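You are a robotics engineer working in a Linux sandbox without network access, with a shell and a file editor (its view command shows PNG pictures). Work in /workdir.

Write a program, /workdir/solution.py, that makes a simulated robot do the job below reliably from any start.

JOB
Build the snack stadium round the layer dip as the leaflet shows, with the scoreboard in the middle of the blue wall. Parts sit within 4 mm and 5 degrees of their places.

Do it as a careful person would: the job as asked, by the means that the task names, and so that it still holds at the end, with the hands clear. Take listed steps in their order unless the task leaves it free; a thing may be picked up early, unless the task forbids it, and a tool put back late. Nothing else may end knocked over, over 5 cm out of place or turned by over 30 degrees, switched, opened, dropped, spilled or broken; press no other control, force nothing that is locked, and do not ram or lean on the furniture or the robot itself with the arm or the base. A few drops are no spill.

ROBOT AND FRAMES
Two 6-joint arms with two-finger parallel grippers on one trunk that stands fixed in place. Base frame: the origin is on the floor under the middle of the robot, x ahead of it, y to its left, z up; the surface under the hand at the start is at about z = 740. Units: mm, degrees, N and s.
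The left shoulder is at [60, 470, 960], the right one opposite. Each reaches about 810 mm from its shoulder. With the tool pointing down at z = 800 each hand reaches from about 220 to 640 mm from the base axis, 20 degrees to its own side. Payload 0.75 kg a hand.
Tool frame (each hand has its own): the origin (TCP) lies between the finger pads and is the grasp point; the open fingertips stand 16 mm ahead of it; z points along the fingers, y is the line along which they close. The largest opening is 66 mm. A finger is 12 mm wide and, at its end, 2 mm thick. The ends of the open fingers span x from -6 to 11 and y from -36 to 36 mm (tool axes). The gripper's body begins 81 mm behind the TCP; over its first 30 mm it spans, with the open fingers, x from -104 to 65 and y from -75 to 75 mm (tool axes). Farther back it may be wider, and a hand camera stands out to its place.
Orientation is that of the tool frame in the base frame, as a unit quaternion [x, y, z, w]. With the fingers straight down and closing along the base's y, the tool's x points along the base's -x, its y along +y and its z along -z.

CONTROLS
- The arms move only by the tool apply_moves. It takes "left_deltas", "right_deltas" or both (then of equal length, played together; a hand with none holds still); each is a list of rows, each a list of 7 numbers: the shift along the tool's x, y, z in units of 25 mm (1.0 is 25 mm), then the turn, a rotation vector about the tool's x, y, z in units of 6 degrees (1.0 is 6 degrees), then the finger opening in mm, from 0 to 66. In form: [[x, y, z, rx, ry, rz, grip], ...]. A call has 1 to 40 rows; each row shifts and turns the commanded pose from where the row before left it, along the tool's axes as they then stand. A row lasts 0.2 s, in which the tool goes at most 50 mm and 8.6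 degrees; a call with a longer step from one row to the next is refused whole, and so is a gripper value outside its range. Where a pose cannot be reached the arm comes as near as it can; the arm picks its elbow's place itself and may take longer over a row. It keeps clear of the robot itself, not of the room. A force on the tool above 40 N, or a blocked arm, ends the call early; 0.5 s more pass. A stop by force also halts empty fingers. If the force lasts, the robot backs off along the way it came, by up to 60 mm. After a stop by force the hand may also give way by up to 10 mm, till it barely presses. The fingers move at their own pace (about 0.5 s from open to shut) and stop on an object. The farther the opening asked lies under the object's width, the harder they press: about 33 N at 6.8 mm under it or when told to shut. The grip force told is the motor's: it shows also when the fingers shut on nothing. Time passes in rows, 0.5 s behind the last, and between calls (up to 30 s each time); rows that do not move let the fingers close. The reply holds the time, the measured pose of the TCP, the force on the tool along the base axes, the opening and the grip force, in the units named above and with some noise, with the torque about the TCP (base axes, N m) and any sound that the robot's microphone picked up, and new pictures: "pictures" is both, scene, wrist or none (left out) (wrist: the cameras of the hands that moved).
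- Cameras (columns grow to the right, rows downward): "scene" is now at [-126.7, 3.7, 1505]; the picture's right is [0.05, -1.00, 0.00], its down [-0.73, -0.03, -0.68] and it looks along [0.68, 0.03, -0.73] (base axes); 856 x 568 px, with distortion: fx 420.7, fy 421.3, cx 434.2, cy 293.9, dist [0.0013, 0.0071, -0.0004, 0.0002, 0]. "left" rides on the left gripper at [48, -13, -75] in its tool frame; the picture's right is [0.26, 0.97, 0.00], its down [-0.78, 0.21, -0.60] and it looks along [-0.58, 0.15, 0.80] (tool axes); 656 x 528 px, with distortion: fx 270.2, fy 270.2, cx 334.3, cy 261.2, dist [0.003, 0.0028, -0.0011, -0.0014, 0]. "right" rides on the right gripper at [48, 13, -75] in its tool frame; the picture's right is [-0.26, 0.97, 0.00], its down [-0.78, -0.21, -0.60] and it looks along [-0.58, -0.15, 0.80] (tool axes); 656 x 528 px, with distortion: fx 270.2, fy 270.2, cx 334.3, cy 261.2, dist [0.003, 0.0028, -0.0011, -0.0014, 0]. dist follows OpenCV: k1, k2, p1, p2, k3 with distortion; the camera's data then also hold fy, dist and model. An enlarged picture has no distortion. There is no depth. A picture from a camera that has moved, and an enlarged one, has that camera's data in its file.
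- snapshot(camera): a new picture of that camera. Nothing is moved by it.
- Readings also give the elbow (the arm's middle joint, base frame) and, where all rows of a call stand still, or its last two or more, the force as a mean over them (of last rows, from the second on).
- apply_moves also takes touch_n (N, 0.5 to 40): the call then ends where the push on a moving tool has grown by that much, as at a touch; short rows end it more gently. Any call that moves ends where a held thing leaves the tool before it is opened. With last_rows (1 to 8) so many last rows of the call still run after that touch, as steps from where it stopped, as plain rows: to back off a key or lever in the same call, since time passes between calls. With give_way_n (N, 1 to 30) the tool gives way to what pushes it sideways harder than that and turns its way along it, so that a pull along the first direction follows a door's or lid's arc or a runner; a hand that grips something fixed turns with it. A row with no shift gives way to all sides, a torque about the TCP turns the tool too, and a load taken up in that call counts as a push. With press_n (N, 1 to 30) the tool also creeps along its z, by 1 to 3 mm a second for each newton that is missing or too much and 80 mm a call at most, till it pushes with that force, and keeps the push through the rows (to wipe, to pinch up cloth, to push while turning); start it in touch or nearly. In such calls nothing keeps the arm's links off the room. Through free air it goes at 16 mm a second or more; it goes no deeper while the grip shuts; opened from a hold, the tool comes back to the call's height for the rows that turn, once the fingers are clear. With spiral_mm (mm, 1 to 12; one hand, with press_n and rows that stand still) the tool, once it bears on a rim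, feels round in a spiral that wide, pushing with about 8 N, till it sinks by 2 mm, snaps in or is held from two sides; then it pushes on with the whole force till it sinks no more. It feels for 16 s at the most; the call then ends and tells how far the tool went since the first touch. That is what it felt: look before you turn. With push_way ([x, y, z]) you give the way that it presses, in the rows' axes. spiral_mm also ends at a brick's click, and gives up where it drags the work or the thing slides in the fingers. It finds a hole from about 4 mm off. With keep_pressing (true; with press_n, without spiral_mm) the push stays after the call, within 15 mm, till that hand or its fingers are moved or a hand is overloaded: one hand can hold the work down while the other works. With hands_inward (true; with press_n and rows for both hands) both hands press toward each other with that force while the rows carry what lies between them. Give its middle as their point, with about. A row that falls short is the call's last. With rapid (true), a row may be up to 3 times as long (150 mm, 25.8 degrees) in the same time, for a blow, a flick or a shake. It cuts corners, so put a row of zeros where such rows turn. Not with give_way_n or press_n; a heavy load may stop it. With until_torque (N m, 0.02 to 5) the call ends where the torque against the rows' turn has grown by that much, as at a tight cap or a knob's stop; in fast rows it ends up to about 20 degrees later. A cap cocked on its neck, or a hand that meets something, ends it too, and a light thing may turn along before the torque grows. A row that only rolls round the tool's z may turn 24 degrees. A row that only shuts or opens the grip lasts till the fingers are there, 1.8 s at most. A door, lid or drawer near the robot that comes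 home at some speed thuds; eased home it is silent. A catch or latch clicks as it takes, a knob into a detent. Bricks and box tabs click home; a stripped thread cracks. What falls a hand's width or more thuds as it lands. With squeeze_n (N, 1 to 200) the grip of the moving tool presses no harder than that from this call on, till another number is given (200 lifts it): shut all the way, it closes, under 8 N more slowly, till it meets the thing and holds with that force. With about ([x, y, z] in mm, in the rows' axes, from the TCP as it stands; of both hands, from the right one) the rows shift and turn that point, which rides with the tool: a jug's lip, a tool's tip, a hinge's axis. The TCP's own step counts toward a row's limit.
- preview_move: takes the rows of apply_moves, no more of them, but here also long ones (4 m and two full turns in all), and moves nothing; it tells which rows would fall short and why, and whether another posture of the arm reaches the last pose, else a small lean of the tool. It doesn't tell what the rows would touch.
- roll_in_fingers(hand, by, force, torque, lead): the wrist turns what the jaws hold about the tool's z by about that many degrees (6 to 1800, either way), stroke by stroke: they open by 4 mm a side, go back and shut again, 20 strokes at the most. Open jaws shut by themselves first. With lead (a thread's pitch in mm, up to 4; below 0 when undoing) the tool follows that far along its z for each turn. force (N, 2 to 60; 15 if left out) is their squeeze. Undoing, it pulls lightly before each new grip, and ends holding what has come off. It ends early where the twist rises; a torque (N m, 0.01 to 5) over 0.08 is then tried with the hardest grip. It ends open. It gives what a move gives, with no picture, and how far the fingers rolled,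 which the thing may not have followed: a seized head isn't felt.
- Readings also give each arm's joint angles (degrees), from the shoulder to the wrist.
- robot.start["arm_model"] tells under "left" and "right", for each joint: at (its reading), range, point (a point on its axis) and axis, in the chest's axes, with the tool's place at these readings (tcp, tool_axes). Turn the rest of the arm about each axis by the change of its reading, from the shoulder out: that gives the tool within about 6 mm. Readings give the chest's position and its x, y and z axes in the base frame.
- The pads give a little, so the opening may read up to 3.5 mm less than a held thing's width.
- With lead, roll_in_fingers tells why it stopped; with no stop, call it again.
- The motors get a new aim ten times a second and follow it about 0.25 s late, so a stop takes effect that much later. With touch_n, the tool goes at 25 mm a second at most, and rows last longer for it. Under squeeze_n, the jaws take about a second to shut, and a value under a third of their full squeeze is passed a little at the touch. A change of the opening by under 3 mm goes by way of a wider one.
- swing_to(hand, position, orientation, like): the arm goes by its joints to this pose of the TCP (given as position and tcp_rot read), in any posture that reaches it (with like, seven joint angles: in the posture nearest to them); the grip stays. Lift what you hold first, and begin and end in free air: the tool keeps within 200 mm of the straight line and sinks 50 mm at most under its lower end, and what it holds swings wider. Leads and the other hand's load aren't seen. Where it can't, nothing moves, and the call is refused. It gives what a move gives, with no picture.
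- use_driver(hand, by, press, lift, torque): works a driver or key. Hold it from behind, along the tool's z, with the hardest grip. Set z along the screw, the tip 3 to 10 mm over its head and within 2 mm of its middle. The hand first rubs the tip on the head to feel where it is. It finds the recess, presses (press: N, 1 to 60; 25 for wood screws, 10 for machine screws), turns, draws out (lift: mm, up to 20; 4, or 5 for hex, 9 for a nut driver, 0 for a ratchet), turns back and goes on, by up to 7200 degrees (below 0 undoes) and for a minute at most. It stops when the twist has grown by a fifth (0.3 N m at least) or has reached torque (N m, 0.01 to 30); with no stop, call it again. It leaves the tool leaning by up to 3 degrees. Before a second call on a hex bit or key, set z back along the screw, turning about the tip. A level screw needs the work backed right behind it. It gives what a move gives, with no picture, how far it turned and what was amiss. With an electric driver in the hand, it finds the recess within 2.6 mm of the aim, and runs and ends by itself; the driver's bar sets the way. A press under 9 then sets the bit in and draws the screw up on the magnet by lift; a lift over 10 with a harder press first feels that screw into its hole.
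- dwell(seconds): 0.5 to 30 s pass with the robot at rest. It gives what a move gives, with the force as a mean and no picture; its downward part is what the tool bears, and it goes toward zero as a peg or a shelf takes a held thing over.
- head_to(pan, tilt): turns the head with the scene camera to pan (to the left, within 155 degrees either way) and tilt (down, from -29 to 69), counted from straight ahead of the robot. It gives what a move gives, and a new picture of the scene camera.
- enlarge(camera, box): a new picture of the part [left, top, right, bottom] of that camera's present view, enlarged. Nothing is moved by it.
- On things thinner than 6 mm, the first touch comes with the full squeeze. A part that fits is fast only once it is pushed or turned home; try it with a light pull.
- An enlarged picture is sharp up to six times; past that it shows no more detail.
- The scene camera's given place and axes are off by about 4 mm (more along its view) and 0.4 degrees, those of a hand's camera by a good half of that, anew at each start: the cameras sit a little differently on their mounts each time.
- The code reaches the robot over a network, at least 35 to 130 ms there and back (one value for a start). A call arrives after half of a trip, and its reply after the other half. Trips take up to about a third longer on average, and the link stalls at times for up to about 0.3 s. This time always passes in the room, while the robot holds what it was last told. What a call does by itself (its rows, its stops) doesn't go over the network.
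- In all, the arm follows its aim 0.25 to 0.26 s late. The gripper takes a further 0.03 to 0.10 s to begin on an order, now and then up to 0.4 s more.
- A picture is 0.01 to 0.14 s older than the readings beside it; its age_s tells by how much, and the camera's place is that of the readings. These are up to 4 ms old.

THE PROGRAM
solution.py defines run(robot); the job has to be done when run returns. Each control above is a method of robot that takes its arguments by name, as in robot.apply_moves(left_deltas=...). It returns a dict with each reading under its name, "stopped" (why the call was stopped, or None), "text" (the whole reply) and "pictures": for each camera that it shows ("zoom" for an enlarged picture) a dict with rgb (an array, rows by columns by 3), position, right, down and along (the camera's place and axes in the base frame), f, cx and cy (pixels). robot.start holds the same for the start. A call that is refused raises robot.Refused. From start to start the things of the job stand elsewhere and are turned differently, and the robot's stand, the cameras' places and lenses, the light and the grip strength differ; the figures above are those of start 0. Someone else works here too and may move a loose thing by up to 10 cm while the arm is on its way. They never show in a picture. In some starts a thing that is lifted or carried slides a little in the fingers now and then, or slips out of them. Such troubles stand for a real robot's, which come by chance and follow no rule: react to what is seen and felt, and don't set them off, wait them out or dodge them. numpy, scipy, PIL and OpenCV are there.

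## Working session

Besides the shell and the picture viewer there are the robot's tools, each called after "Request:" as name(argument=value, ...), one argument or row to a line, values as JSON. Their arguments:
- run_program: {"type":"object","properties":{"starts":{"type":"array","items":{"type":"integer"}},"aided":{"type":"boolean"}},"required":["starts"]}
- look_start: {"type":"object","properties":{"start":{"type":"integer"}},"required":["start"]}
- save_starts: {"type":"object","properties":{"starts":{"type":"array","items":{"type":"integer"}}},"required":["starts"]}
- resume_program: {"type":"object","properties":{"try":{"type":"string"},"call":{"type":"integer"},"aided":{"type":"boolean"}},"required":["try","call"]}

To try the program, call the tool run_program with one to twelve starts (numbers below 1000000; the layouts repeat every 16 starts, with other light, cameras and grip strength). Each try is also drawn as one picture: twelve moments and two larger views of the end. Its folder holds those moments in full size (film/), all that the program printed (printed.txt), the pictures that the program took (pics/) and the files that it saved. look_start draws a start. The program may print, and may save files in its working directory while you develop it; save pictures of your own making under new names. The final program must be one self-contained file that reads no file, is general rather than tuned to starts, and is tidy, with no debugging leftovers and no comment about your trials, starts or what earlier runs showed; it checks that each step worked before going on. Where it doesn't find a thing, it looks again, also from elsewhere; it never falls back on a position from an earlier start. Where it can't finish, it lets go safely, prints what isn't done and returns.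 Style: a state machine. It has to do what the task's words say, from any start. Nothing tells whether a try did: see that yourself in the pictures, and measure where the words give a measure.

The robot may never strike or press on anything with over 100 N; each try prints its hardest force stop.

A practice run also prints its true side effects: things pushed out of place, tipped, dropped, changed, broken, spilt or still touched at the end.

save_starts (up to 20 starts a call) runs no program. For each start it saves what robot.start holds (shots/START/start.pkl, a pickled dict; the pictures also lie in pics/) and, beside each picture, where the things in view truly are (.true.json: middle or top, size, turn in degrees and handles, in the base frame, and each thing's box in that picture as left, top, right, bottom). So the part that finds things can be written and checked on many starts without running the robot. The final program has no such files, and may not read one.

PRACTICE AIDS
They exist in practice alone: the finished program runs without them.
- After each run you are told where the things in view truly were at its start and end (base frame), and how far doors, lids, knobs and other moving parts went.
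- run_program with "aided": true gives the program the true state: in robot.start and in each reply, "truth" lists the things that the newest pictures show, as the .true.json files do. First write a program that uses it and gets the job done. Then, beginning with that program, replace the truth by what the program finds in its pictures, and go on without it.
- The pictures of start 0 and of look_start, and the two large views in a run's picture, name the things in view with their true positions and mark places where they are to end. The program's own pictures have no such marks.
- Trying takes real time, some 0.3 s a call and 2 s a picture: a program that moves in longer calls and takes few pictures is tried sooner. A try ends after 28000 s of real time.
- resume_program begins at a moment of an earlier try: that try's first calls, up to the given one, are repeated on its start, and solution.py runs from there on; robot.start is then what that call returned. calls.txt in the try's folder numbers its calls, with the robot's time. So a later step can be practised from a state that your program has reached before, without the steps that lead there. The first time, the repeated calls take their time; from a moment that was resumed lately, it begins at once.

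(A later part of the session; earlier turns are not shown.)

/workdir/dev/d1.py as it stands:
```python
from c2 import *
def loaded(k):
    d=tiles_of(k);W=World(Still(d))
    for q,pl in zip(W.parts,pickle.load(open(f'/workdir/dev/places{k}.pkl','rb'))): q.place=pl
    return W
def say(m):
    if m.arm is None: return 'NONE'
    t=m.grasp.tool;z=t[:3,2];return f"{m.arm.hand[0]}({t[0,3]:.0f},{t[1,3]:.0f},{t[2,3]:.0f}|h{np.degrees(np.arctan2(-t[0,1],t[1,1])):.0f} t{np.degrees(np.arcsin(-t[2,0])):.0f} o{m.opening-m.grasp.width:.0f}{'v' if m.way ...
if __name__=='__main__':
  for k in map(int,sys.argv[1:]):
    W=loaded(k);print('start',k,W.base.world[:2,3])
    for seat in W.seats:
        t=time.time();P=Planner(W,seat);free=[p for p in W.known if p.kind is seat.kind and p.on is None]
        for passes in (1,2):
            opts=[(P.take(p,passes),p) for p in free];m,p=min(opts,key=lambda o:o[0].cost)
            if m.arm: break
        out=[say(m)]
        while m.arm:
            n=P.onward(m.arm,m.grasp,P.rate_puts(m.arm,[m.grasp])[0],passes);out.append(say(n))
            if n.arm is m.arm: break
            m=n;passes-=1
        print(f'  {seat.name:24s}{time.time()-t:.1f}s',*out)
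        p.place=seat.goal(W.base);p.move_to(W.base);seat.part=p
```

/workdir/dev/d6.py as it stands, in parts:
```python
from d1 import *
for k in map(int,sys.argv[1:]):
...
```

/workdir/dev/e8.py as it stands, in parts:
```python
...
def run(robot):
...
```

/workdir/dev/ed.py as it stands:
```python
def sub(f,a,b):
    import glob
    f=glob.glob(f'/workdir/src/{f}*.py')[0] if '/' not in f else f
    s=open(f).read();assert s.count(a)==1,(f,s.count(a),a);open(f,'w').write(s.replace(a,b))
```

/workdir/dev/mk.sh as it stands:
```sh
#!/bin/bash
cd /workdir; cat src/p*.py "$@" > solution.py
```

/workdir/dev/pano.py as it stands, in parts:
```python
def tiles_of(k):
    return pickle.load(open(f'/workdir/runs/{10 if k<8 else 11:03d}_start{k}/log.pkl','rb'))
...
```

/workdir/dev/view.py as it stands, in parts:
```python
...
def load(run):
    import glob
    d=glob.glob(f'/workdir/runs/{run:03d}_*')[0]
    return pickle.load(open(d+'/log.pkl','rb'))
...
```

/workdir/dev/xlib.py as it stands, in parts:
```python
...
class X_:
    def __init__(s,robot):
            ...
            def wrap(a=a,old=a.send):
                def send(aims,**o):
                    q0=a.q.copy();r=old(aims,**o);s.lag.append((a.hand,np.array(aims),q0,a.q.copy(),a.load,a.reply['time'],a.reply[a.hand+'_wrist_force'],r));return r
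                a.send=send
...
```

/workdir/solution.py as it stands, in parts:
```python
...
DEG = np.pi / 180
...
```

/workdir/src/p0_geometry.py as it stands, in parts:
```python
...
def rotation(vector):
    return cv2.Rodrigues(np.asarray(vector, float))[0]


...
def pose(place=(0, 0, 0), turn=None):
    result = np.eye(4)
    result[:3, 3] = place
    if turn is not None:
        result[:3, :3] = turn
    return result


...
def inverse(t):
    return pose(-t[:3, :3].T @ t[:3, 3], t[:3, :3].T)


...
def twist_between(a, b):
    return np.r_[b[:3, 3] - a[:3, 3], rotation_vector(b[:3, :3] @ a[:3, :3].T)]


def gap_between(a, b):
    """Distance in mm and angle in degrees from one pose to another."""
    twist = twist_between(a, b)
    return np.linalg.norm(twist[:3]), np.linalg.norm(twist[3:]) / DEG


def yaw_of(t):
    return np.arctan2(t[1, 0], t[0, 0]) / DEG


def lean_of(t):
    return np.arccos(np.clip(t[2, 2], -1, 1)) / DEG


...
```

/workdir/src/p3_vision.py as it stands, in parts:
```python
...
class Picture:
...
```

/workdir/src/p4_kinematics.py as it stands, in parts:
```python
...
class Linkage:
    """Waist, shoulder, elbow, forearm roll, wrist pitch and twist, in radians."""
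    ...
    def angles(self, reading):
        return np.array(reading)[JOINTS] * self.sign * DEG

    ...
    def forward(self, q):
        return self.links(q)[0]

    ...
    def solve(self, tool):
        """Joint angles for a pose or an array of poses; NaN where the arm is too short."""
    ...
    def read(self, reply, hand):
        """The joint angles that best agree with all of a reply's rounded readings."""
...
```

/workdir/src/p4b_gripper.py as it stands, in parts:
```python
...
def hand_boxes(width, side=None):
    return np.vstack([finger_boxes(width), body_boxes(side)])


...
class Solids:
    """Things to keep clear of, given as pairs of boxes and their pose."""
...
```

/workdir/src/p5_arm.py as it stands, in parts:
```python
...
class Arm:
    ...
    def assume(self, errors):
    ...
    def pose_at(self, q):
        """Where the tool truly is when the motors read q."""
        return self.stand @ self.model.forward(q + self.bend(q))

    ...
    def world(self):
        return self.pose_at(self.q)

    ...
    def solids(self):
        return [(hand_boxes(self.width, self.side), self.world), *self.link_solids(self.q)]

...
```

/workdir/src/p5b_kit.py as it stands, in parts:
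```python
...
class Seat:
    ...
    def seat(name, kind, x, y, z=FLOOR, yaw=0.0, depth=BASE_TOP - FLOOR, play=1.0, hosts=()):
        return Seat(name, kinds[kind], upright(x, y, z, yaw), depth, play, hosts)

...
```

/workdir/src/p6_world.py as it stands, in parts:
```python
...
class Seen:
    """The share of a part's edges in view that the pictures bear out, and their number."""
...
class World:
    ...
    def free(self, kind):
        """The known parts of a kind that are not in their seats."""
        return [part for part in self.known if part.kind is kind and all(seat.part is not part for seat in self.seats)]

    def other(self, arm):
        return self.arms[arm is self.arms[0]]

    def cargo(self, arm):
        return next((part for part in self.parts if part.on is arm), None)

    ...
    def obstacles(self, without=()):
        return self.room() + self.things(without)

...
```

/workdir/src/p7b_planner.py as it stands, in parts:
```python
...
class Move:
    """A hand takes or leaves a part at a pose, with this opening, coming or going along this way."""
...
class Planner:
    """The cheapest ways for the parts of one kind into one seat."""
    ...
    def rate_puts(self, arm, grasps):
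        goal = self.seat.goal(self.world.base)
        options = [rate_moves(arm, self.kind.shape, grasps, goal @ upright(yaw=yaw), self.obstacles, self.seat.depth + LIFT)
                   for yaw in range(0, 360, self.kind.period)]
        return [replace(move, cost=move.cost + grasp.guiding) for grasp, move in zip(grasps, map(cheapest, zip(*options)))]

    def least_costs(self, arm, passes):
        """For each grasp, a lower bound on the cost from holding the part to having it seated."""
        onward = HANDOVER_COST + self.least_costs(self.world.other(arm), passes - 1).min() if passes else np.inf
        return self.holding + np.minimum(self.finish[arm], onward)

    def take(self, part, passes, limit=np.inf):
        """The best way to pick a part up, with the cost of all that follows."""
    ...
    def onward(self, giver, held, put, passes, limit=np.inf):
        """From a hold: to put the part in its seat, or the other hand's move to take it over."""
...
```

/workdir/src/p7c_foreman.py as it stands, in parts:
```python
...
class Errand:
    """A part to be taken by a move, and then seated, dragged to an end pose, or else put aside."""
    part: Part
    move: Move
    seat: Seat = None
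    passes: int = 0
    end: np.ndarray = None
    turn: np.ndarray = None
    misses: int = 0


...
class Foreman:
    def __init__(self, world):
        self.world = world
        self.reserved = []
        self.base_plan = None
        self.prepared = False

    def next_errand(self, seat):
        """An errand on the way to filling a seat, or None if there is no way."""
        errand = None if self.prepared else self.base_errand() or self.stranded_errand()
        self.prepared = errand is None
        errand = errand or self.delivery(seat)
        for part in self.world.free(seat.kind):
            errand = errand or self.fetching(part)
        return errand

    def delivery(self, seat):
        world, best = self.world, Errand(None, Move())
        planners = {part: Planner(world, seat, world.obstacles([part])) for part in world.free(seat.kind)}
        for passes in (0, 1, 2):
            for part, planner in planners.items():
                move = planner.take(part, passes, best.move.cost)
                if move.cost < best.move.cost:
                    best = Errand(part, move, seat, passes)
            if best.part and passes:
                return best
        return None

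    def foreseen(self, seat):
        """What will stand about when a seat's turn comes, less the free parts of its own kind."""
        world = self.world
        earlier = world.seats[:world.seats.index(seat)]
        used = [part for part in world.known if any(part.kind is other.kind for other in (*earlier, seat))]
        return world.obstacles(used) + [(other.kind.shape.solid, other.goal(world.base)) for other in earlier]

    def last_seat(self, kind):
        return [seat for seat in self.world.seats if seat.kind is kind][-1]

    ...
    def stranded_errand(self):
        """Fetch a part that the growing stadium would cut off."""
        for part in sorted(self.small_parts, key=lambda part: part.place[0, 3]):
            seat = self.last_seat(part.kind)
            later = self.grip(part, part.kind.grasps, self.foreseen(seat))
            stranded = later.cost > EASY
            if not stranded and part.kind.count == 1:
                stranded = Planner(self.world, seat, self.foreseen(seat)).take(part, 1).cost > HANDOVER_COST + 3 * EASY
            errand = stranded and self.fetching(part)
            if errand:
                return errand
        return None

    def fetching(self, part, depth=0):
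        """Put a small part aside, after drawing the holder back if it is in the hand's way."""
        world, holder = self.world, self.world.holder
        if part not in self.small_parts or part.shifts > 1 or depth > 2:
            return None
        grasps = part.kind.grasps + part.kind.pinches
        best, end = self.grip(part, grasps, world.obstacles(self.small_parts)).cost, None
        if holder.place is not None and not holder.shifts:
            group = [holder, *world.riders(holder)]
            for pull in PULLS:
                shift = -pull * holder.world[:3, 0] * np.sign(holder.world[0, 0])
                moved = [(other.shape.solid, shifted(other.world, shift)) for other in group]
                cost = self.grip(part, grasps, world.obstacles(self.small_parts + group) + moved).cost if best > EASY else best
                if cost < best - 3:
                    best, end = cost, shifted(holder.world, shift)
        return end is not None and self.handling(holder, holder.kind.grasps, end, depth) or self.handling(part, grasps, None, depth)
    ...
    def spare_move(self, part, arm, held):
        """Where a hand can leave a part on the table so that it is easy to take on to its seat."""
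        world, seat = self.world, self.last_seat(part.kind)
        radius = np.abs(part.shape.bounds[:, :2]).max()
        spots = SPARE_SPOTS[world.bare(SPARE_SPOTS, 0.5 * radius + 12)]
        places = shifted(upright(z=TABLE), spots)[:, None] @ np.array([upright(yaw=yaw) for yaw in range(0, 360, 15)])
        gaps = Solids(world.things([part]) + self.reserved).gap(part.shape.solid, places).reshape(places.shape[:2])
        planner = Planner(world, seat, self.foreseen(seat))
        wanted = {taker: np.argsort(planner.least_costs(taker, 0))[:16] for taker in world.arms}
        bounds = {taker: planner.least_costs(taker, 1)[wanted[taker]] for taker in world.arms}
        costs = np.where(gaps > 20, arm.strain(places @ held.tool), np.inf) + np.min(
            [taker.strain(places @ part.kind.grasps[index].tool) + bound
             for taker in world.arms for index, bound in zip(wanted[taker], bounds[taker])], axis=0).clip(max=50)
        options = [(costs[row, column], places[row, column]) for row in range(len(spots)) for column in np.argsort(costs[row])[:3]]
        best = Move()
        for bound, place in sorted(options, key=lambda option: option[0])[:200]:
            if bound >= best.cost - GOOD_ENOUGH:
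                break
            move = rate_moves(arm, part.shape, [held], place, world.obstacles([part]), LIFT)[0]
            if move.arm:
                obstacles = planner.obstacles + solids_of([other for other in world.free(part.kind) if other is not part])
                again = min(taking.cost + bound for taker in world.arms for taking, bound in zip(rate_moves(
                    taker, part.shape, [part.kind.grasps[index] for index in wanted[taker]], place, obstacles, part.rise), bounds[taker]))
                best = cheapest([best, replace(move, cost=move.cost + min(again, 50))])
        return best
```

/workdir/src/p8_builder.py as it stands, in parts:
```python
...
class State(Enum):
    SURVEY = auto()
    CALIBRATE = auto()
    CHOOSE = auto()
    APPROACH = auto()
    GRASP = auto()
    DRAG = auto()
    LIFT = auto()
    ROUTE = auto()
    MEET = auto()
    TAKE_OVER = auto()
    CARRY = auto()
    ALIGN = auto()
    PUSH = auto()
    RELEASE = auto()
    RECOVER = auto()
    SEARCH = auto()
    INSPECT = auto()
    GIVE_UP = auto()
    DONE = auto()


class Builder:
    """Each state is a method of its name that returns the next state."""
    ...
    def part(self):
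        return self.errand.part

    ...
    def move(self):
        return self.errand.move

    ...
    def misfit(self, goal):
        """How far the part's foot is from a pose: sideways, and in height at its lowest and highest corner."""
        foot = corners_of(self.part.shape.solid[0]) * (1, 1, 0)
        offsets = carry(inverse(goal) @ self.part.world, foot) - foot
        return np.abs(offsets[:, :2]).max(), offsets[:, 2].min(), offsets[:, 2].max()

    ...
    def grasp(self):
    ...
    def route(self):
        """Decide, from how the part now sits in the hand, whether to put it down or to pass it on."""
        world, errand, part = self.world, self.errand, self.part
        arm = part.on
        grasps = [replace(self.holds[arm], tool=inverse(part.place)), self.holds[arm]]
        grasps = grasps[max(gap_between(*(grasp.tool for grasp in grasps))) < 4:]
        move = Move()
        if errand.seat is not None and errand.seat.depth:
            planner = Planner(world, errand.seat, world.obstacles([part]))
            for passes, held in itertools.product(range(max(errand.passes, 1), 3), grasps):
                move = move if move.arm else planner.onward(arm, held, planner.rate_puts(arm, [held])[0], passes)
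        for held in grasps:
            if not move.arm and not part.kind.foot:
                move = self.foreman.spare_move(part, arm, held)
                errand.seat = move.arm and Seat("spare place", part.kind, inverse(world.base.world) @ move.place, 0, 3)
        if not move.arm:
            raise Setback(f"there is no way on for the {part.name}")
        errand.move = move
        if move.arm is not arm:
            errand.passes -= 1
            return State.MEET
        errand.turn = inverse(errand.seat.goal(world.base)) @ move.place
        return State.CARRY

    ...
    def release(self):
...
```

```bash
cd /workdir; ls runs | tail -30; d=$(ls -d runs/011*|head -1); ls $d $d/pics; cat $d/calls.txt | head -20; d=$(ls -d runs/009*|head -1); ls $d | head; head -20 $d/calls.txt; cat dev/e8.py dev/dry.py
```

```text
008_start0
008_start1
008_start12
008_start2
008_start3
008_start5
008_start6
008_start7
009_start0
009_start1
009_start2
009_start3
009_start5
009_start6
010_start0
010_start1
010_start2
010_start3
010_start4
010_start5
010_start6
010_start7
011_start10
011_start11
011_start12
011_start13
011_start14
011_start15
011_start8
011_start9
runs/011_start10:
calls.txt
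film
film.png
log.pkl
pics
printed.txt
solution.py

runs/011_start10/pics:
000_left.json
000_left.png
000_right.json
000_right.png
000_scene.json
000_scene.png
003_scene.json
003_scene.png
004_zoom.json
004_zoom.png
005_zoom.json
005_zoom.png
006_zoom.json
006_zoom.png
007_zoom.json
007_zoom.png
008_zoom.json
008_zoom.png
009_zoom.json
009_zoom.png
1 2.0 s swing_to
2 4.5 s swing_to
3 5.6 s head_to
4 5.8 s enlarge
5 5.8 s enlarge
6 5.9 s enlarge
7 5.9 s enlarge
8 6.0 s enlarge
9 6.1 s enlarge
calls.txt
film
film.png
log.pkl
pics
printed.txt
solution.py
1 2.1 s swing_to
2 4.7 s swing_to
3 9.4 s apply_moves
4 10.2 s swing_to
5 11.0 s swing_to
6 11.7 s swing_to
7 12.5 s swing_to
8 13.3 s swing_to
9 14.0 s swing_to
10 14.8 s swing_to
11 15.6 s swing_to
12 16.3 s swing_to
13 17.1 s swing_to
14 17.8 s swing_to
15 18.6 s swing_to
16 19.4 s swing_to
17 20.2 s swing_to
18 20.9 s swing_to
19 21.7 s swing_to
20 22.5 s swing_to
import pickle
def run(robot):
    W=World(robot);out=dict(start=robot.start,tiles=[],zooms={})
    for a in W.arms: a.sync(a.linkage.solve(pose((330,640*a.side,1100),tool_turn(0))))
    r=robot.head_to(pan=0,tilt=50);out['head']=r;W.overview=ov=Picture(r['pictures']['scene'])
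    px=ov.pixels(np.vstack([corners_of([(200,-720,740),(850,760,740)]),[(830,0,1020)]]))
    lo,hi=np.maximum(px.min(0),0),np.minimum(px.max(0),ov.size)
    size=np.ceil(ov.size*ov.focal[0]/1150)
    n=np.ceil((hi-lo)/(size-6)).astype(int)
    for u in np.linspace(lo[0],hi[0]-size[0],n[0]):
        for v in np.linspace(lo[1],hi[1]-size[1],n[1]):
            out['tiles'].append(robot.enlarge(camera='scene',box=[int(u),int(v),int(u+size[0]),int(v+size[1])])['pictures']['zoom'])
    out['q']={a.hand:a.q for a in W.arms}
    pickle.dump(out,open('log.pkl','wb'))
import sys,pickle,json,os,glob
import numpy as np
os.makedirs('/tmp/dry',exist_ok=True);os.chdir('/tmp/dry')
exec(open('/workdir/solution.py').read())
class Dry:
    class Refused(Exception): pass
    def __init__(s,k):
        s.start=pickle.load(open(f'/workdir/shots/{k}/start.pkl','rb'))
        t=json.load(open(glob.glob(f'/workdir/shots/{k}/pics/*scene*.true.json')[0]));s.start['truth']=t if isinstance(t,list) else t['things']
        s.K={h:Linkage(s.start,h) for h in('left','right')};s.q={h:s.K[h].read(s.start,h) for h in s.K};s.w={h:66. for h in s.K};s.t=0
    def reply(s,pics=()):
        r=dict(s.start,stopped=None,time=s.t,pictures={p:s.start['pictures'][p if p!='zoom' else 'scene'] for p in pics})
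        for h,k in s.K.items():
            T=k.forward(s.q[h]);r[h+'_position']=T[:3,3].tolist();r[h+'_tcp_rot']=Rotation.from_matrix(T[:3,:3]).as_quat().tolist()
            r[h+'_joint angles']=np.insert(s.q[h]*k.sign/DEG,2,0).tolist();r[h+'_gripper_width']=s.w[h]
        return r
    def swing_to(s,hand,position,orientation,like): s.q[hand]=s.K[hand].angles(like);s.t+=2;return s.reply()
    def apply_moves(s,pictures='none',left_deltas=None,right_deltas=None,**o):
        hs=[]
        for h,rows in(('left',left_deltas),('right',right_deltas)):
            if rows is None: continue
            assert 1<=len(rows)<=40;T=s.K[h].forward(s.q[h]);hs.append(h)
            for r in rows: T=T@pose(np.array(r[:3])*25,rotation(np.array(r[3:6])*6*DEG));s.w[h]=r[6]
            if 'press_n' in o: T=shifted(T,-Z*(15 if o['press_n']>6 else 20))
            s.q[h]=s.K[h].solve(T);s.t+=.5+.2*len(rows);assert np.isfinite(s.q[h]).all()
        return s.reply(hs if pictures=='wrist' else ())
    def dwell(s,seconds): return s.reply()
    def snapshot(s,camera): return s.reply([camera])
    def enlarge(s,camera,box): return s.reply(['zoom'])
if os.environ.get('NOFIT','1')=='1':
    def fit(sights,*a,**k):
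        for g in sights: g.agreement=1;g.count=0
for k in sys.argv[1:]:
    d=Dry(int(k));run(d);print('=== end',k,d.t)
```

```bash
cd /workdir/dev; export OMP_NUM_THREADS=1; cat > fake.py <<'EOF'
from d1 import *
import traceback
class Fake:
    class Refused(Exception): pass
    def __init__(s,k):
        s.d=tiles_of(k);s.start=s.d['start'];s.K={h:Linkage(s.start,h) for h in('left','right')};s.q={h:s.K[h].read(s.start,h) for h in s.K};s.w={h:66. for h in s.K};s.t=0;s.i=0;s.calls=0;s.pics=0;s.worst={}
    def reply(s,pics={}):
        r=dict(s.start,stopped=None,time=s.t,pictures=pics);s.calls+=1
        for h,k in s.K.items():
            T=k.forward(s.q[h]);r[h+'_position']=T[:3,3].tolist();r[h+'_tcp_rot']=Rotation.from_matrix(T[:3,:3]).as_quat().tolist()
            r[h+'_joint angles']=np.insert(s.q[h]*k.sign/DEG,2,0).tolist();r[h+'_gripper_width']=s.w[h]
        return r
    def head_to(s,**k): return s.reply(s.d['head']['pictures'])
    def enlarge(s,**k): s.i+=1;s.pics+=1;return s.reply({'zoom':s.d['tiles'][(s.i-1)%6]})
    def swing_to(s,hand,position,orientation,like): s.q[hand]=s.K[hand].angles(like);s.t+=2;return s.reply()
    def apply_moves(s,pictures='none',left_deltas=None,right_deltas=None,**o):
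        W=s.B.world
        for a,rows in zip(W.arms,(left_deltas,right_deltas)):
            if rows is None: continue
            h=a.hand;assert 1<=len(rows)<=40;T=s.K[h].forward(s.q[h]);qs=[]
            for r in rows:
                assert np.linalg.norm(r[:3])*25<=50 and np.linalg.norm(r[3:6])*6<=8.6
                T=T@pose(np.array(r[:3])*25,rotation(np.array(r[3:6])*6*DEG));qs.append(s.K[h].solve(T))
            g=rows[-1][6]
            if g>0: s.w[h]=g
            elif s.w[h]!=getattr(s,'shut'+h,None) or W.cargo(a) is None and s.B.state.name=='GRASP':
                gr=s.B.errand.move.grasp;s.w[h]=(gr.squared or gr).width-.8;setattr(s,'shut'+h,s.w[h])
            s.q[h]=qs[-1];s.t+=.6+.2*len(rows);assert np.isfinite(qs).all()
            lim=s.K[h].limits;qs=np.array(qs)
            if (qs<lim[:,0]).any() or (qs>lim[:,1]).any(): print('   !! LIMIT',h,s.B.state.name,qs.min(0)/DEG,qs.max(0)/DEG)
            tools=np.array([s.K[h].forward(q) for q in qs]);c=W.cargo(a);e=s.B.errand
            for o in W.known+[W.other(a)]:
                if o is c or (e and o is e.part and g==0): continue
                S=Solids(o.solids() if o in W.arms else [(o.shape.solid,o.world)])
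                gap=S.gap(hand_boxes(s.w[h],a.side),tools).min()
                cg=S.gap(c.shape.solid,tools@c.place).min() if c and s.B.state.name not in('PUSH','LIFT','TAKE_OVER') else 9
                if min(gap,cg)<1: print(f'   !! near {s.B.state.name} {h} {getattr(o,"name","arm")} hand {gap:.1f} cargo {cg:.1f}')
            if c and c.kind.level:
                ln=max(lean_of(t@c.place) for t in tools)
                if ln>3: print('   !! lean',ln)
        return s.reply()
Arm.band=lambda s,q:np.zeros((2,6))
def _look(s,pictures,doubts,anchors=(),rounds=3): return {p:Seen(1,100) for p in doubts if p not in s.arms}
World.look=_look
def _hp(s,a): s.robot.pics+=1
World.hand_picture=World.scene_picture=_hp
World.locate_camera=lambda s,a:[0]
Arm.calibrate=lambda s,v:None
def _find_base(s,f):
    for q,pl in zip(s.parts,pickle.load(open(f'/workdir/dev/places{s.robot.k}.pkl','rb'))): q.place=pl
World.find_base=_find_base;World.level_head=World.find_lost=lambda s,f:None
class Finder:
    def __init__(s,p): s.picture=p
def traced(name):
    old=getattr(Builder,name)
    def new(s):
        s.state=State[name.upper()];t=time.time();r=old(s);t=time.time()-t;e=s.errand
        if name=='choose' and r is State.APPROACH: print(f'\n  {s.robot.t:4.0f} {e.part.name}{e.part.world[:2,3].round()}->{e.seat.name if e.seat else "drag%s"%(twist_between(e.part.world,e.end)*[1,1,1,57,57,57])[[0,1,5]].round() if e.end is not None else "aside"} [{t:.0f}s]',say(e.move),'pinch' if e.move.grasp.squared else '',end=' ')
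        if name=='route': print(f'[{t:.0f}s]',say(e.move),(e.move.place[:2,3].round(),round(yaw_of(e.move.place))) if not e.seat.depth else '',end=' ')
        if name=='inspect' or (name=='choose' and UPTO and e.seat and UPTO in e.seat.name): return State.DONE
        return r
    setattr(Builder,name,new)
for st in State:
    if st is not State.DONE: traced(st.name.lower())
_p=print
def print(*a,**k):
    if not str(a[0]).endswith('placed'): _p(*a,**k,flush=True)
import os,builtins
UPTO=os.environ.get('UPTO')
Builder.release.__globals__['print']=print
for c in Builder.release.__closure__:
    if callable(c.cell_contents): c.cell_contents.__globals__['print']=print
if __name__=='__main__':
  for k in map(int,sys.argv[1:]):
    R=Fake(k);R.k=k;R.B=B=Builder(R);t=time.time();print('start',k,end='')
    try: B.run()
    except Exception: traceback.print_exc()
    print(f'\n== {k} sim {R.t:.0f} calls {R.calls} pics {R.pics} cpu {time.time()-t:.0f}')
EOF
sed -i 's/^from d1 import \*$/import lib\nfrom d1 import */' fake.py
sed -i 's/^def traced(name):/lib.Finder=Finder\ndef traced(name):/' fake.py
(timeout 550 python3 fake.py 5 > /tmp/a.txt 2>&1 & timeout 550 python3 fake.py 8 > /tmp/b.txt 2>&1; wait); cat /tmp/a.txt /tmp/b.txt | cut -c1-260
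```

```text
start 5
    72 dip dish[ 357. -405.]->dip dish [7s] r(-72,0,57|h-90 t-0 o16v)0.6  Traceback (most recent call last):
  File "/workdir/dev/fake.py", line 78, in <module>
    try: B.run()
         ~~~~~^^
  File "/workdir/src/p8_builder.py", line 54, in run
    state = getattr(self, state.name.lower())()
  File "/workdir/dev/fake.py", line 59, in new
    s.state=State[name.upper()];t=time.time();r=old(s);t=time.time()-t;e=s.errand
                                                ~~~^^^
  File "/workdir/src/p8_builder.py", line 254, in route
    grasps = grasps[max(gap_between(*(grasp.tool for grasp in grasps))) < 4:]
             ~~~~~~^^^^^^^^^^^^^^^^^^^^^^^^^^^^^^^^^^^^^^^^^^^^^^^^^^^^^^^^^^
TypeError: slice indices must be integers or None or have an __index__ method

== 5 sim 83 calls 29 pics 12 cpu 9
start 8
    72 corner post[294.  -3.]->aside [28s] l(0,0,36|h-90 t-0 o16v)0.0  Traceback (most recent call last):
  File "/workdir/dev/fake.py", line 78, in <module>
    try: B.run()
         ~~~~~^^
  File "/workdir/src/p8_builder.py", line 54, in run
    state = getattr(self, state.name.lower())()
  File "/workdir/dev/fake.py", line 59, in new
    s.state=State[name.upper()];t=time.time();r=old(s);t=time.time()-t;e=s.errand
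                                                ~~~^^^
  File "/workdir/src/p8_builder.py", line 254, in route
    grasps = grasps[max(gap_between(*(grasp.tool for grasp in grasps))) < 4:]
             ~~~~~~^^^^^^^^^^^^^^^^^^^^^^^^^^^^^^^^^^^^^^^^^^^^^^^^^^^^^^^^^^
TypeError: slice indices must be integers or None or have an __index__ method

== 8 sim 87 calls 29 pics 12 cpu 30
```

```bash
cd /workdir/dev; export OMP_NUM_THREADS=1; python3 - <<'EOF'
from ed import sub
sub('p8','''        grasps = [replace(self.holds[arm], tool=inverse(part.place)), self.holds[arm]]
        grasps = grasps[max(gap_between(*(grasp.tool for grasp in grasps))) < 4:]
''','''        grasps = [self.holds[arm]]
        if max(gap_between(self.holds[arm].tool, inverse(part.place))) > 4:
            grasps.insert(0, replace(self.holds[arm], tool=inverse(part.place)))
''')
EOF
(timeout 550 python3 fake.py 5 > /tmp/a.txt 2>&1 & timeout 550 python3 fake.py 8 > /tmp/b.txt 2>&1; wait); cat /tmp/a.txt /tmp/b.txt | cut -c1-260
```

```text
start 5
    72 dip dish[ 357. -405.]->dip dish [6s] r(-72,0,57|h-90 t-0 o16v)0.6  [0s] r(-72,0,57|h-90 t-0 o16v)0.3  
   101 blue tray[ 526. -406.]->blue tray [6s] r(-60,0,39|h-0 t20 o10z)9.0  [0s] r(-60,0,39|h-0 t20 o4z)4.3  
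   133 red tray[ 460. -382.]->red tray [10s] r(0,0,33|h-0 t-0 o16v)4.6  [4s] r(0,0,33|h-0 t-0 o4v)4.6  
   168 white tray[ 606. -332.]->white tray [18s] r(-15,0,33|h180 t-30 o16z)13.8  [3s] l(30,0,39|h180 t40 o16z)13.4  [2s] l(30,0,39|h180 t40 o16v)1.6  
   240 black tray[ 618. -463.]->black tray [7s] r(0,0,39|h-0 t-0 o16v)2.0  [2s] r(0,0,39|h-0 t-0 o10v)1.3  
   277 goal post[325. 173.]->left goal post [3s] l(0,0,70|h90 t20 o16z)4.1  [1s] l(0,0,70|h90 t20 o4z)4.0  
   311 goal post[420. 179.]->right goal post [8s] l(0,0,70|h90 t-40 o16z)16.5  [1s] r(0,-27,106|h90 t30 o16z)16.2  [1s] r(0,-27,106|h90 t30 o16v)4.0  
   380 corner post[303.  31.]->far left corner post [5s] l(0,0,46|h180 t30 o16z)1.2  [0s] l(0,0,46|h180 t30 o10z)1.1  
   422 corner post[564. 497.]->aside [211s] l(0,0,36|h-0 t-0 o16v)0.0  [5s] l(0,0,36|h-0 t-0 o16v)0.1 (array([280., -50.]), 0) 
   453 corner post[280. -50.]->far right corner post [8s] r(0,0,46|h180 t20 o16v)0.1  [2s] r(0,0,46|h180 t20 o16v)0.0  
   499 corner post[401. 455.]->near left corner post [9s] l(0,0,46|h180 t20 o16z)0.1  [3s] l(0,0,46|h180 t20 o16v)0.0  
   536 corner post[625. 184.]->aside [27s] l(0,0,60|h-90 t20 o16z)0.3  [3s] l(0,0,60|h-90 t20 o16v)0.1 (array([ 280., -100.]), 0) 
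   565 corner post[ 280. -100.]->near right corner post [5s] r(0,0,46|h180 t20 o16v)0.1  [4s] r(0,0,46|h180 t20 o16v)0.0  
   614 blue wall[441. 351.]->blue wall [3s] l(-40,0,50|h180 t-10 o10z)17.9  [0s] r(40,0,58|h180 t40 o16z)16.5  [0s] r(40,0,58|h180 t40 o16v)4.9  
   681 red wall[446. 386.]->red wall [6s] l(20,0,58|h180 t10 o16z)1.4  [5s] l(20,0,58|h180 t10 o16v)0.3  
   726 white wall[431. 279.]->left white wall [9s] l(0,0,58|h180 t10 o16v)1.3  [2s] l(0,0,58|h180 t10 o16v)0.0  
   764 white wall[436. 315.]->right white wall [14s] l(-60,0,50|h180 t-30 o16v)12.3  [3s] r(20,0,58|h180 t20 o16z)11.4  [2s] r(20,0,58|h180 t20 o16v)0.3  
   826 scoreboard[700. 140.]->scoreboard [1s] l(28,0,47|h180 t35 o16v)15.3  [1s] r(-14,0,47|h-0 t55 o16z)13.2  [0s] r(-14,0,47|h-0 t55 o16v)1.9  
   886 pennant[486. 181.]->left pennant [2s] l(0,0,55|h-0 t50 o16z)1.5  [0s] l(0,0,55|h-0 t50 o16z)1.0     !! near ALIGN left corner post hand 25.0 cargo -2.0

   923 pennant[536. 184.]->right pennant [3s] l(2,0,86|h-0 t-0 o16v)14.5  [0s] r(0,0,46|h-0 t80 o16z)14.4  [0s] r(0,0,46|h-0 t80 o16v)2.8     !! near ALIGN right corner post hand 25.0 cargo -2.0
The stadium is built.

== 5 sim 991 calls 490 pics 391 cpu 425
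start 8
    72 corner post[294.  -3.]->aside [30s] l(0,0,36|h-90 t-0 o16v)0.0  [4s] l(0,0,36|h-90 t-0 o16v)4.6 (array([310., 175.]), 150)    !! near PUSH left goal post hand 0.8 cargo 9.0
   !! near PUSH left goal post hand -2.2 cargo 9.0
   !! near RELEASE left goal post hand -2.2 cargo 9.0
   !! near RELEASE left goal post hand -2.2 cargo 9.0

   107 base[483. -61.]->drag[-43.   0.   0.] [1s] r(0,-125,31|h180 t-0 o16v)0.7  
   136 dip dish[ 348. -392.]->dip dish [6s] r(-72,0,57|h-90 t-0 o16v)0.6  [0s] r(-72,0,57|h-90 t-0 o16v)0.3  
   165 blue tray[ 542. -393.]->blue tray [8s] r(0,0,39|h-0 t20 o16z)5.4  [1s] r(0,0,39|h-0 t20 o4z)4.6  
   196 red tray[ 463. -375.]->red tray [9s] r(0,0,33|h-0 t-0 o16v)4.6  [4s] r(0,0,33|h-0 t-0 o4v)4.6  
   231 white tray[ 618. -335.]->white tray [5s] r(-30,0,39|h-0 t40 o16z)4.1  [3s] r(-30,0,39|h-0 t40 o16v)2.4  
   267 black tray[ 618. -483.]->black tray [7s] r(0,0,39|h-0 t-0 o16v)2.0  [3s] r(0,0,39|h-0 t-0 o10v)1.3  
   299 goal post[365. 223.]->left goal post [4s] l(0,0,70|h90 t20 o16z)4.3  [1s] l(0,0,70|h90 t20 o4v)4.0  
   336 goal post[460. 210.]->right goal post [8s] l(0,27,79|h90 t-20 o16v)17.4  [1s] r(0,-27,106|h90 t40 o16z)16.5  [1s] r(0,-27,106|h90 t40 o16v)4.2  
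   393 corner post[310. 175.]->far left corner post [8s] l(0,0,46|h90 t20 o16v)0.5  [1s] l(0,0,46|h90 t20 o16z)0.4  
   429 corner post[534. 486.]->aside [191s] l(0,0,46|h-0 t-0 o16v)0.0  [5s] l(0,0,46|h-0 t-0 o16v)6.5 (array([325., 175.]), -105) 
   460 corner post[325. 175.]->far right corner post [11s] r(0,0,46|h180 t40 o16v)0.6  [2s] r(0,0,46|h180 t40 o16v)0.2  
   499 corner post[472. 490.]->near left corner post [11s] l(0,0,46|h90 t20 o16z)0.1  [5s] l(0,0,46|h90 t20 o16v)0.0  
   547 corner post[661. 131.]->near right corner post [6s] l(0,0,74|h-90 t30 o16z)33.7  [4s] r(0,0,36|h90 t80 o16z)30.8  [3s] l(0,0,74|h-90 t60 o16z)18.6  [4s] l(0,0,74|h-90 t60 o16v)5.3  
   628 blue wall[469. 354.]->blue wall [7s] l(40,0,50|h-0 t-10 o10z)14.5  [1s] r(-40,0,58|h-0 t40 o16z)13.2  [1s] r(-40,0,58|h-0 t40 o16v)1.6  
   691 red wall[467. 390.]->red wall [8s] l(0,0,58|h-0 t10 o16z)1.1  [5s] l(0,0,58|h-0 t10 o16v)0.1  
   736 white wall[471. 318.]->left white wall [10s] l(0,0,58|h-0 t10 o16v)1.2  [2s] l(0,0,58|h-0 t10 o16v)0.0  
   774 white wall[474. 283.]->right white wall [24s] l(20,0,50|h-0 t-30 o16v)13.0  [3s] r(-40,0,58|h-0 t30 o16z)12.7  [3s] r(-40,0,58|h-0 t30 o16v)1.3  
   836 scoreboard[744. 185.]->scoreboard [2s] l(42,0,47|h180 t60 o16v)11.9  [2s] l(42,0,47|h180 t60 o16v)5.5  
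   870 pennant[575. 191.]->left pennant [2s] l(0,0,55|h-0 t30 o16z)0.3  [0s] l(0,0,55|h-0 t30 o16z)0.1     !! near ALIGN left corner post hand 25.0 cargo -2.0

   899 pennant[525. 198.]->right pennant [5s] l(2,0,86|h-0 t-0 o16v)14.4  [0s] r(0,0,46|h-0 t80 o16z)14.4  [0s] r(0,0,46|h-0 t80 o16v)2.8     !! near ALIGN right corner post hand 25.0 cargo -2.1
The stadium is built.

== 8 sim 967 calls 494 pics 396 cpu 439
```

```bash
cd /workdir/dev; export OMP_NUM_THREADS=1; python3 - <<'EOF'
from ed import sub
sub('p7c','''        errand = errand or self.delivery(seat)
        for part in self.world.free(seat.kind):
            errand = errand or self.fetching(part)
        return errand

    def delivery(self, seat):
        world, best = self.world, Errand(None, Move())
        planners = {part: Planner(world, seat, world.obstacles([part])) for part in world.free(seat.kind)}
        for passes in (0, 1, 2):
            for part, planner in planners.items():
                move = planner.take(part, passes, best.move.cost)
                if move.cost < best.move.cost:
                    best = Errand(part, move, seat, passes)
            if best.part and passes:
                return best
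        return None
''','''        if errand:
            return errand
        world = self.world
        planners = {part: Planner(world, seat, world.obstacles([part])) for part in world.free(seat.kind)}
        if seat.kind.pinches:
            errand = self.delivery(planners, 0, 2 * EASY)
            for part in sorted(planners, key=lambda part: (part.shifts, abs(part.world[1, 3] - world.base.world[1, 3]))):
                errand = errand or self.fetching(part)
        return errand or self.delivery(planners, 1) or self.delivery(planners, 2)

    def delivery(self, planners, passes, limit=np.inf):
        """The cheapest errand that takes one of some parts to the seat, with so many handovers at most."""
        best = None
        for part, planner in planners.items():
            move = planner.take(part, passes, limit)
            if move.cost < limit:
                best, limit = Errand(part, move, planner.seat, planner, passes), move.cost
        return best
''')
sub('p7c','''    seat: Seat = None
    passes''','''    seat: Seat = None
    planner: Planner = None
    passes''')
sub('p7c','''            stranded = later.cost > EASY
            if not stranded and part.kind.count == 1:
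                stranded = Planner(self.world, seat, self.foreseen(seat)).take(part, 1).cost > HANDOVER_COST + 3 * EASY
            errand = stranded and self.fetching(part)
''','''            errand = later.cost > EASY and self.fetching(part)
''')
sub('p7c','''        world, seat = self.world, self.last_seat(part.kind)
        radius''','''        world = self.world
        seat = next(seat for seat in world.seats if seat.part is None)
        seat, detour = (seat, 3 * EASY) if seat.kind is part.kind else (self.last_seat(part.kind), 3 * EASY / part.kind.count)
        radius''')
sub('p7c','''        wanted = {taker: np.argsort(planner.least_costs(taker, 0))[:16] for taker in world.arms}
        bounds = {taker: planner.least_costs(taker, 1)[wanted[taker]] for taker in world.arms}
''','''        bounds = {taker: planner.holding + np.minimum(planner.finish[taker], detour) for taker in world.arms}
        wanted = {taker: np.argsort(bounds[taker])[:24] for taker in world.arms}
        bounds = {taker: bounds[taker][wanted[taker]] for taker in world.arms}
''')
sub('p8','''        move = Move()
        if errand.seat is not None and errand.seat.depth:
            planner = Planner(world, errand.seat, world.obstacles([part]))
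            for passes, held in itertools.product(range(max(errand.passes, 1), 3), grasps):
                move = move if move.arm else planner.onward(arm, held, planner.rate_puts(arm, [held])[0], passes)
        for held in grasps:
            if not move.arm and not part.kind.foot:
                move = self.foreman.spare_move(part, arm, held)
''','''        move, planner = Move(), errand.planner
        for passes, held in itertools.product(range(max(errand.passes, 0), 1 if part.kind.pinches else 3), grasps):
            if planner and not move.arm:
                move = planner.onward(arm, held, planner.rate_puts(arm, [held])[0], passes)
        for held in grasps:
            if not move.arm and not part.kind.foot:
                move, errand.planner = self.foreman.spare_move(part, arm, held), None
''')
sub('p8','range(max(errand.passes, 0), 1 if part.kind.pinches else 3)','range(max(errand.passes, 0), errand.passes + 1 if part.kind.pinches else 3)')
EOF
cat > log.py <<'EOF'


# ---- development only ----
import pickle,traceback,time,builtins,os
np.set_printoptions(precision=1,suppress=True,linewidth=220)
D6=np.array([1,1,1,57.3,57.3,57.3])
LOG=open('log.txt','w',buffering=1)
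def log(*a): builtins.print(*a,file=LOG)
def print(*a):
    log('>>>',*a)
    if not str(a[0]).endswith('placed'): builtins.print(f'[{G.calls} L{G.n}]',*a)
class G: calls=0;n=0;B=None;looks=[];sends=[];picno={};t0=time.time();state=None;stop=None
class Counting:
    def __init__(s,r): s._r=r;s.start=r.start;s.Refused=r.Refused
    def __getattr__(s,n):
        f=getattr(s._r,n)
        def g(**k):
            G.calls+=1;r=f(**k);G.last=r
            for p in r.get('pictures',{}).values(): G.picno[id(p['rgb'])]=G.calls
            return r
        return g
def say(m):
    if m.arm is None: return 'NONE'
    t=m.grasp.tool;return f"{m.arm.hand[0]}({t[0,3]:.0f},{t[1,3]:.0f},{t[2,3]:.0f}|h{np.degrees(np.arctan2(-t[0,1],t[1,1])):.0f} t{np.degrees(np.arcsin(-t[2,0])):.0f} o{m.opening-m.grasp.width:.0f}{'v' if m.way[2]>.999 else 'z'}){m.cost:.1f}"+(' pinch' if m.grasp.squared else '')
def drawn(pic,sights):
    im=pic.rgb.copy()
    for s in sights:
        if s.picture is pic and s.count:
            for p,w in zip(s.pixels,getattr(s,'support',np.zeros(s.count))): cv2.circle(im,(int(p[0]*16),int(p[1]*16)),14,(0,255,0) if w>0.5 else (255,0,255),-1,cv2.LINE_AA,4)
    return im
def state_of(B):
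    W=B.world;T=W.parts+W.arms;ix=lambda t:None if t is None else T.index(t)
    return dict(parts=[(p.place,ix(p.on),p.rise,p.shifts) for p in W.parts],seats=[ix(s.part) for s in W.seats],
        arms=[{k:copy.deepcopy(getattr(a,k)) for k in('q','aim','errors','stand','grip','load','width','learned','white','synced')} for a in W.arms],
        head=W.overview and (W.overview.camera.world,W.overview.white),prepared=B.foreman.prepared,calls=G.calls)
def restore(B,S):
    W=B.world;T=W.parts+W.arms
    for p,(pl,on,rise,sh) in zip(W.parts,S['parts']): p.place,p.on,p.rise,p.shifts=pl,None if on is None else T[on],rise,sh
    for s,i in zip(W.seats,S['seats']): s.part=None if i is None else T[i]
    for a,d in zip(W.arms,S['arms']):
        a.assume(d['errors'])
        for k,v in d.items(): setattr(a,k,v)
    B.foreman.prepared=S['prepared']
_pinit=Picture.__init__
def pinit(s,data,white=None): _pinit(s,data,white);s.no=G.picno.get(id(data['rgb']));s.data={k:v for k,v in data.items() if k!='rgb'}
Picture.__init__=pinit
_look=World.look
def look(s,*a,**k): G.seen=_look(s,*a,**k);G.tries=getattr(G,'tries',0)+1;return G.seen
World.look=look
_confirm=World.confirm
def confirm(s,pictures,doubts,*a,**k):
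    G.n+=1;G.tries=0;T=s.parts+s.arms;before={t:(t.world if t in s.arms else t.place) for t in doubts};t0=time.time()
    G.looks.append(dict(n=G.n,state=G.state,S=state_of(G.B),doubts=[(T.index(t),d) for t,d in doubts.items()],pics=[(p.no,p.arm and p.arm.hand,p.data) for p in pictures]))
    try: return _confirm(s,pictures,doubts,*a,**k)
    finally:
        im=np.hstack([cv2.resize(drawn(p,s.sights),None,fx=528/p.rgb.shape[0],fy=528/p.rgb.shape[0],interpolation=cv2.INTER_AREA)[:528] for p in pictures])
        cv2.imwrite(f'L{G.n:03d}.jpg',im[...,::-1],[1,88])
        out=[]
        for t in doubts:
            if t in s.arms: out.append(f'{t.hand[0]}{twist_between(before[t],t.world)[:3]}w{t.width}')
            else:
                sg=[g for g in s.sights if g.shape is t.shape and np.abs(g.frame.prior-before[t]).max()<1e-6]
                out.append(f"{t.name[:9]} {'/'.join(f'{g.agreement:.2f}x{g.count}' for g in sg)} {twist_between(before[t],t.place)*D6}")
        e=G.B.errand;mf=''
        if e and e.turn is not None and G.state in('CARRY','ALIGN','PUSH','RELEASE'): mf=f'ERR{twist_between(np.eye(4),inverse(G.B.goal)@e.part.world)*D6}'
        log(f'    L{G.n} x{G.tries} {time.time()-t0:.1f}s',' | '.join(out),mf)
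World.confirm=confirm
_send=Arm.send
def send(s,aims):
    q0=s.q.copy()
    try: _send(s,aims)
    finally: G.sends.append((G.calls,G.state,s.hand,np.array(aims),q0,s.q.copy(),s.load,s.reply['time'],s.reply[s.hand+'_wrist_force'],s.learned.copy()))
Arm.send=send
_follow=Arm.follow
def follow(s,path,learn=True):
    _follow(s,path,learn)
    log(f'      {s.hand[0]} n{len(path)} miss',twist_between(s.pose_at(path[-1]),s.world)*D6,'F',s.reply[s.hand+'_wrist_force'],*([np.array(G.B.misfit(G.B.goal))] if G.state in('ALIGN','PUSH') else []))
Arm.follow=follow
_cal=Arm.calibrate
def cal(s,views): r=_cal(s,views);log('cal',s.hand,r);return r
Arm.calibrate=cal
def save():
    pickle.dump(dict(looks=G.looks,sends=G.sends,start=G.B.robot.start,states=G.states),open('log.pkl','wb'))
G.states={}
def traced(name):
    old=getattr(Builder,name)
    def new(s):
        G.state=name.upper();t=time.process_time()
        if name=='choose': G.states[G.calls]=state_of(s);save()
        log(f'  {G.state} call {G.calls} t{G.last["time"] if G.calls else 0:.0f} real {time.time()-G.t0:.0f}')
        if G.stop and G.stop(s,name): return State.DONE
        r=old(s);e=s.errand
        if name=='choose' and r is State.APPROACH: log(f'ERRAND {e.part.name}{e.part.world[:2,3].round()}->{e.seat.name if e.seat else "drag" if e.end is not None else "aside"} cpu{time.process_time()-t:.0f}',say(e.move))
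        if name=='route': log('   route',say(e.move),e.move.place[:3,3])
        if name in('survey','search'): log('   lost',[p.name for p in s.world.lost])
        return r
    setattr(Builder,name,new)
for st in State:
    if st is not State.DONE: traced(st.name.lower())
def begin(robot):
    G.B=Builder(Counting(robot));return State.SURVEY
def run(robot):
    try:
        st=begin(robot);G.B.run(st)
    except Exception: builtins.print(traceback.format_exc()[-900:]);log(traceback.format_exc())
    save();builtins.print('seats',sum(s.part is not None for s in G.B.world.seats),'calls',G.calls,'real',round(time.time()-G.t0))
EOF
cat > stop1.py <<'EOF'
G.stop=lambda B,name:name=='choose' and (B.setbacks>=2 or time.time()-G.t0>700)
EOF
(UPTO=wall timeout 550 python3 fake.py 5 > /tmp/a.txt 2>&1 & UPTO=wall timeout 550 python3 fake.py 0 > /tmp/b.txt 2>&1; wait); cat /tmp/a.txt /tmp/b.txt | cut -c1-260; ./mk.sh dev/log.py dev/stop1.py
```

```text
start 5
    72 dip dish[ 357. -405.]->dip dish [6s] r(-72,0,57|h-90 t-0 o16v)0.6  [0s] r(-72,0,57|h-90 t-0 o16v)0.3  
   101 blue tray[ 526. -406.]->blue tray [4s] r(-60,0,39|h-0 t20 o10z)9.0  [0s] r(-60,0,39|h-0 t20 o4z)4.3  
   133 red tray[ 460. -382.]->red tray [7s] r(0,0,33|h-0 t-0 o16v)4.6  [0s] r(0,0,33|h-0 t-0 o4v)4.6  
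   168 white tray[ 606. -332.]->white tray [17s] r(-15,0,33|h180 t-30 o16z)13.8  [1s] l(30,0,39|h180 t40 o16z)13.4  [0s] l(30,0,39|h180 t40 o16v)1.6  
   240 black tray[ 618. -463.]->black tray [4s] r(0,0,39|h-0 t-0 o16v)2.0  [0s] r(0,0,39|h-0 t-0 o10v)1.3  
   277 goal post[325. 173.]->left goal post [2s] l(0,0,70|h90 t20 o16z)4.1  [0s] l(0,0,70|h90 t20 o4z)4.0  
   311 goal post[420. 179.]->right goal post [6s] l(0,0,70|h90 t-40 o16z)16.5  [0s] r(0,-27,106|h90 t30 o16z)16.2  [0s] r(0,-27,106|h90 t30 o16v)4.0  
   380 corner post[303.  31.]->far left corner post [4s] l(0,0,46|h180 t30 o16z)1.2  [0s] l(0,0,46|h180 t30 o10z)1.1  
   422 corner post[625. 184.]->aside [8s] l(0,0,60|h-90 t20 o16z)0.3  [2s] l(0,0,60|h-90 t20 o16v)0.1 (array([ 280., -100.]), 0) 
   451 corner post[ 280. -100.]->far right corner post [7s] r(0,0,46|h180 t20 o16v)0.1  [0s] r(0,0,46|h180 t20 o16v)0.0  
   497 corner post[564. 497.]->near left corner post [9s] l(0,0,46|h90 t20 o16z)0.1  [0s] l(0,0,46|h90 t20 o16v)0.0  
   538 corner post[401. 455.]->aside [10s] l(0,0,36|h180 t-0 o16v)0.0  [5s] l(0,0,36|h180 t-0 o16v)0.1 (array([280., -50.]), 0) 
   569 corner post[280. -50.]->near right corner post [4s] r(0,0,46|h180 t20 o16v)0.1  [0s] r(0,0,46|h180 t20 o16v)0.0  
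   619 blue wall[441. 351.]->blue wall [1s] l(-40,0,50|h180 t-10 o10z)17.9  
== 5 sim 619 calls 271 pics 230 cpu 110
start 0
    72 corner post[696. 197.]->aside [7s] l(0,0,74|h-0 t50 o16z)0.9  [4s] l(0,0,74|h-0 t50 o16v)0.1 (array([ 280., -175.]), -105) 
   104 scoreboard[698. 112.]->aside [3s] l(35,1,46|h-170 t55 o16v)4.2 pinch [1s] l(34,-0,46|h180 t55 o16v)16.4 (array([325., 450.]), 60) 
   134 corner post[767. 238.]->aside [7s] l(-1,5,76|h-80 t65 o16v)5.7 pinch [4s] l(0,5,76|h-90 t65 o16v)0.8 (array([280.,  25.]), -60) 
   165 dip dish[ 338. -346.]->dip dish [8s] r(72,0,57|h90 t-0 o16v)0.6  [0s] r(72,0,57|h90 t-0 o16v)0.3  
   210 blue tray[ 535. -383.]->blue tray [4s] r(15,0,43|h180 t30 o16v)7.2  [0s] r(15,0,43|h180 t30 o4v)4.8  
   246 red tray[ 463. -432.]->red tray [7s] r(0,0,33|h-0 t-0 o16v)4.6  [0s] r(0,0,33|h-0 t-0 o4v)4.6  
   282 white tray[ 619. -331.]->white tray [12s] r(-15,0,33|h180 t-30 o16z)13.8  [1s] l(30,0,39|h180 t40 o16z)13.4  [0s] l(30,0,39|h180 t40 o16v)1.6  
   355 black tray[ 611. -465.]->black tray [4s] r(0,0,39|h180 t-0 o16v)2.1  [0s] r(0,0,39|h180 t-0 o10v)1.4  
   391 goal post[322. 173.]->left goal post [2s] l(0,0,70|h-90 t20 o16z)4.1  [0s] l(0,0,70|h-90 t20 o4z)4.0  
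   425 goal post[418. 177.]->right goal post [5s] l(0,0,70|h90 t-40 o16z)16.5  [0s] r(0,-27,106|h90 t30 o16z)16.2  [0s] r(0,-27,106|h90 t30 o16v)4.0  
   494 corner post[315. 238.]->far left corner post [6s] l(0,0,60|h-0 t30 o16z)1.2  [0s] l(0,0,60|h-0 t30 o16z)0.8  
   530 corner post[ 280. -175.]->far right corner post [7s] r(0,0,46|h-90 t20 o16v)0.1  [0s] r(0,0,46|h-90 t20 o16v)0.0  
   574 corner post[297. -37.]->near left corner post [9s] r(0,0,46|h180 t30 o16z)0.2  [0s] r(0,0,46|h180 t30 o16v)0.0  
   608 corner post[280.  25.]->near right corner post [4s] r(0,0,46|h180 t20 o16v)0.1  [0s] r(0,0,46|h180 t20 o16v)0.0  
   645 blue wall[443. 368.]->blue wall [3s] l(20,0,50|h-0 t-20 o10z)16.4  
== 0 sim 645 calls 284 pics 244 cpu 111
```

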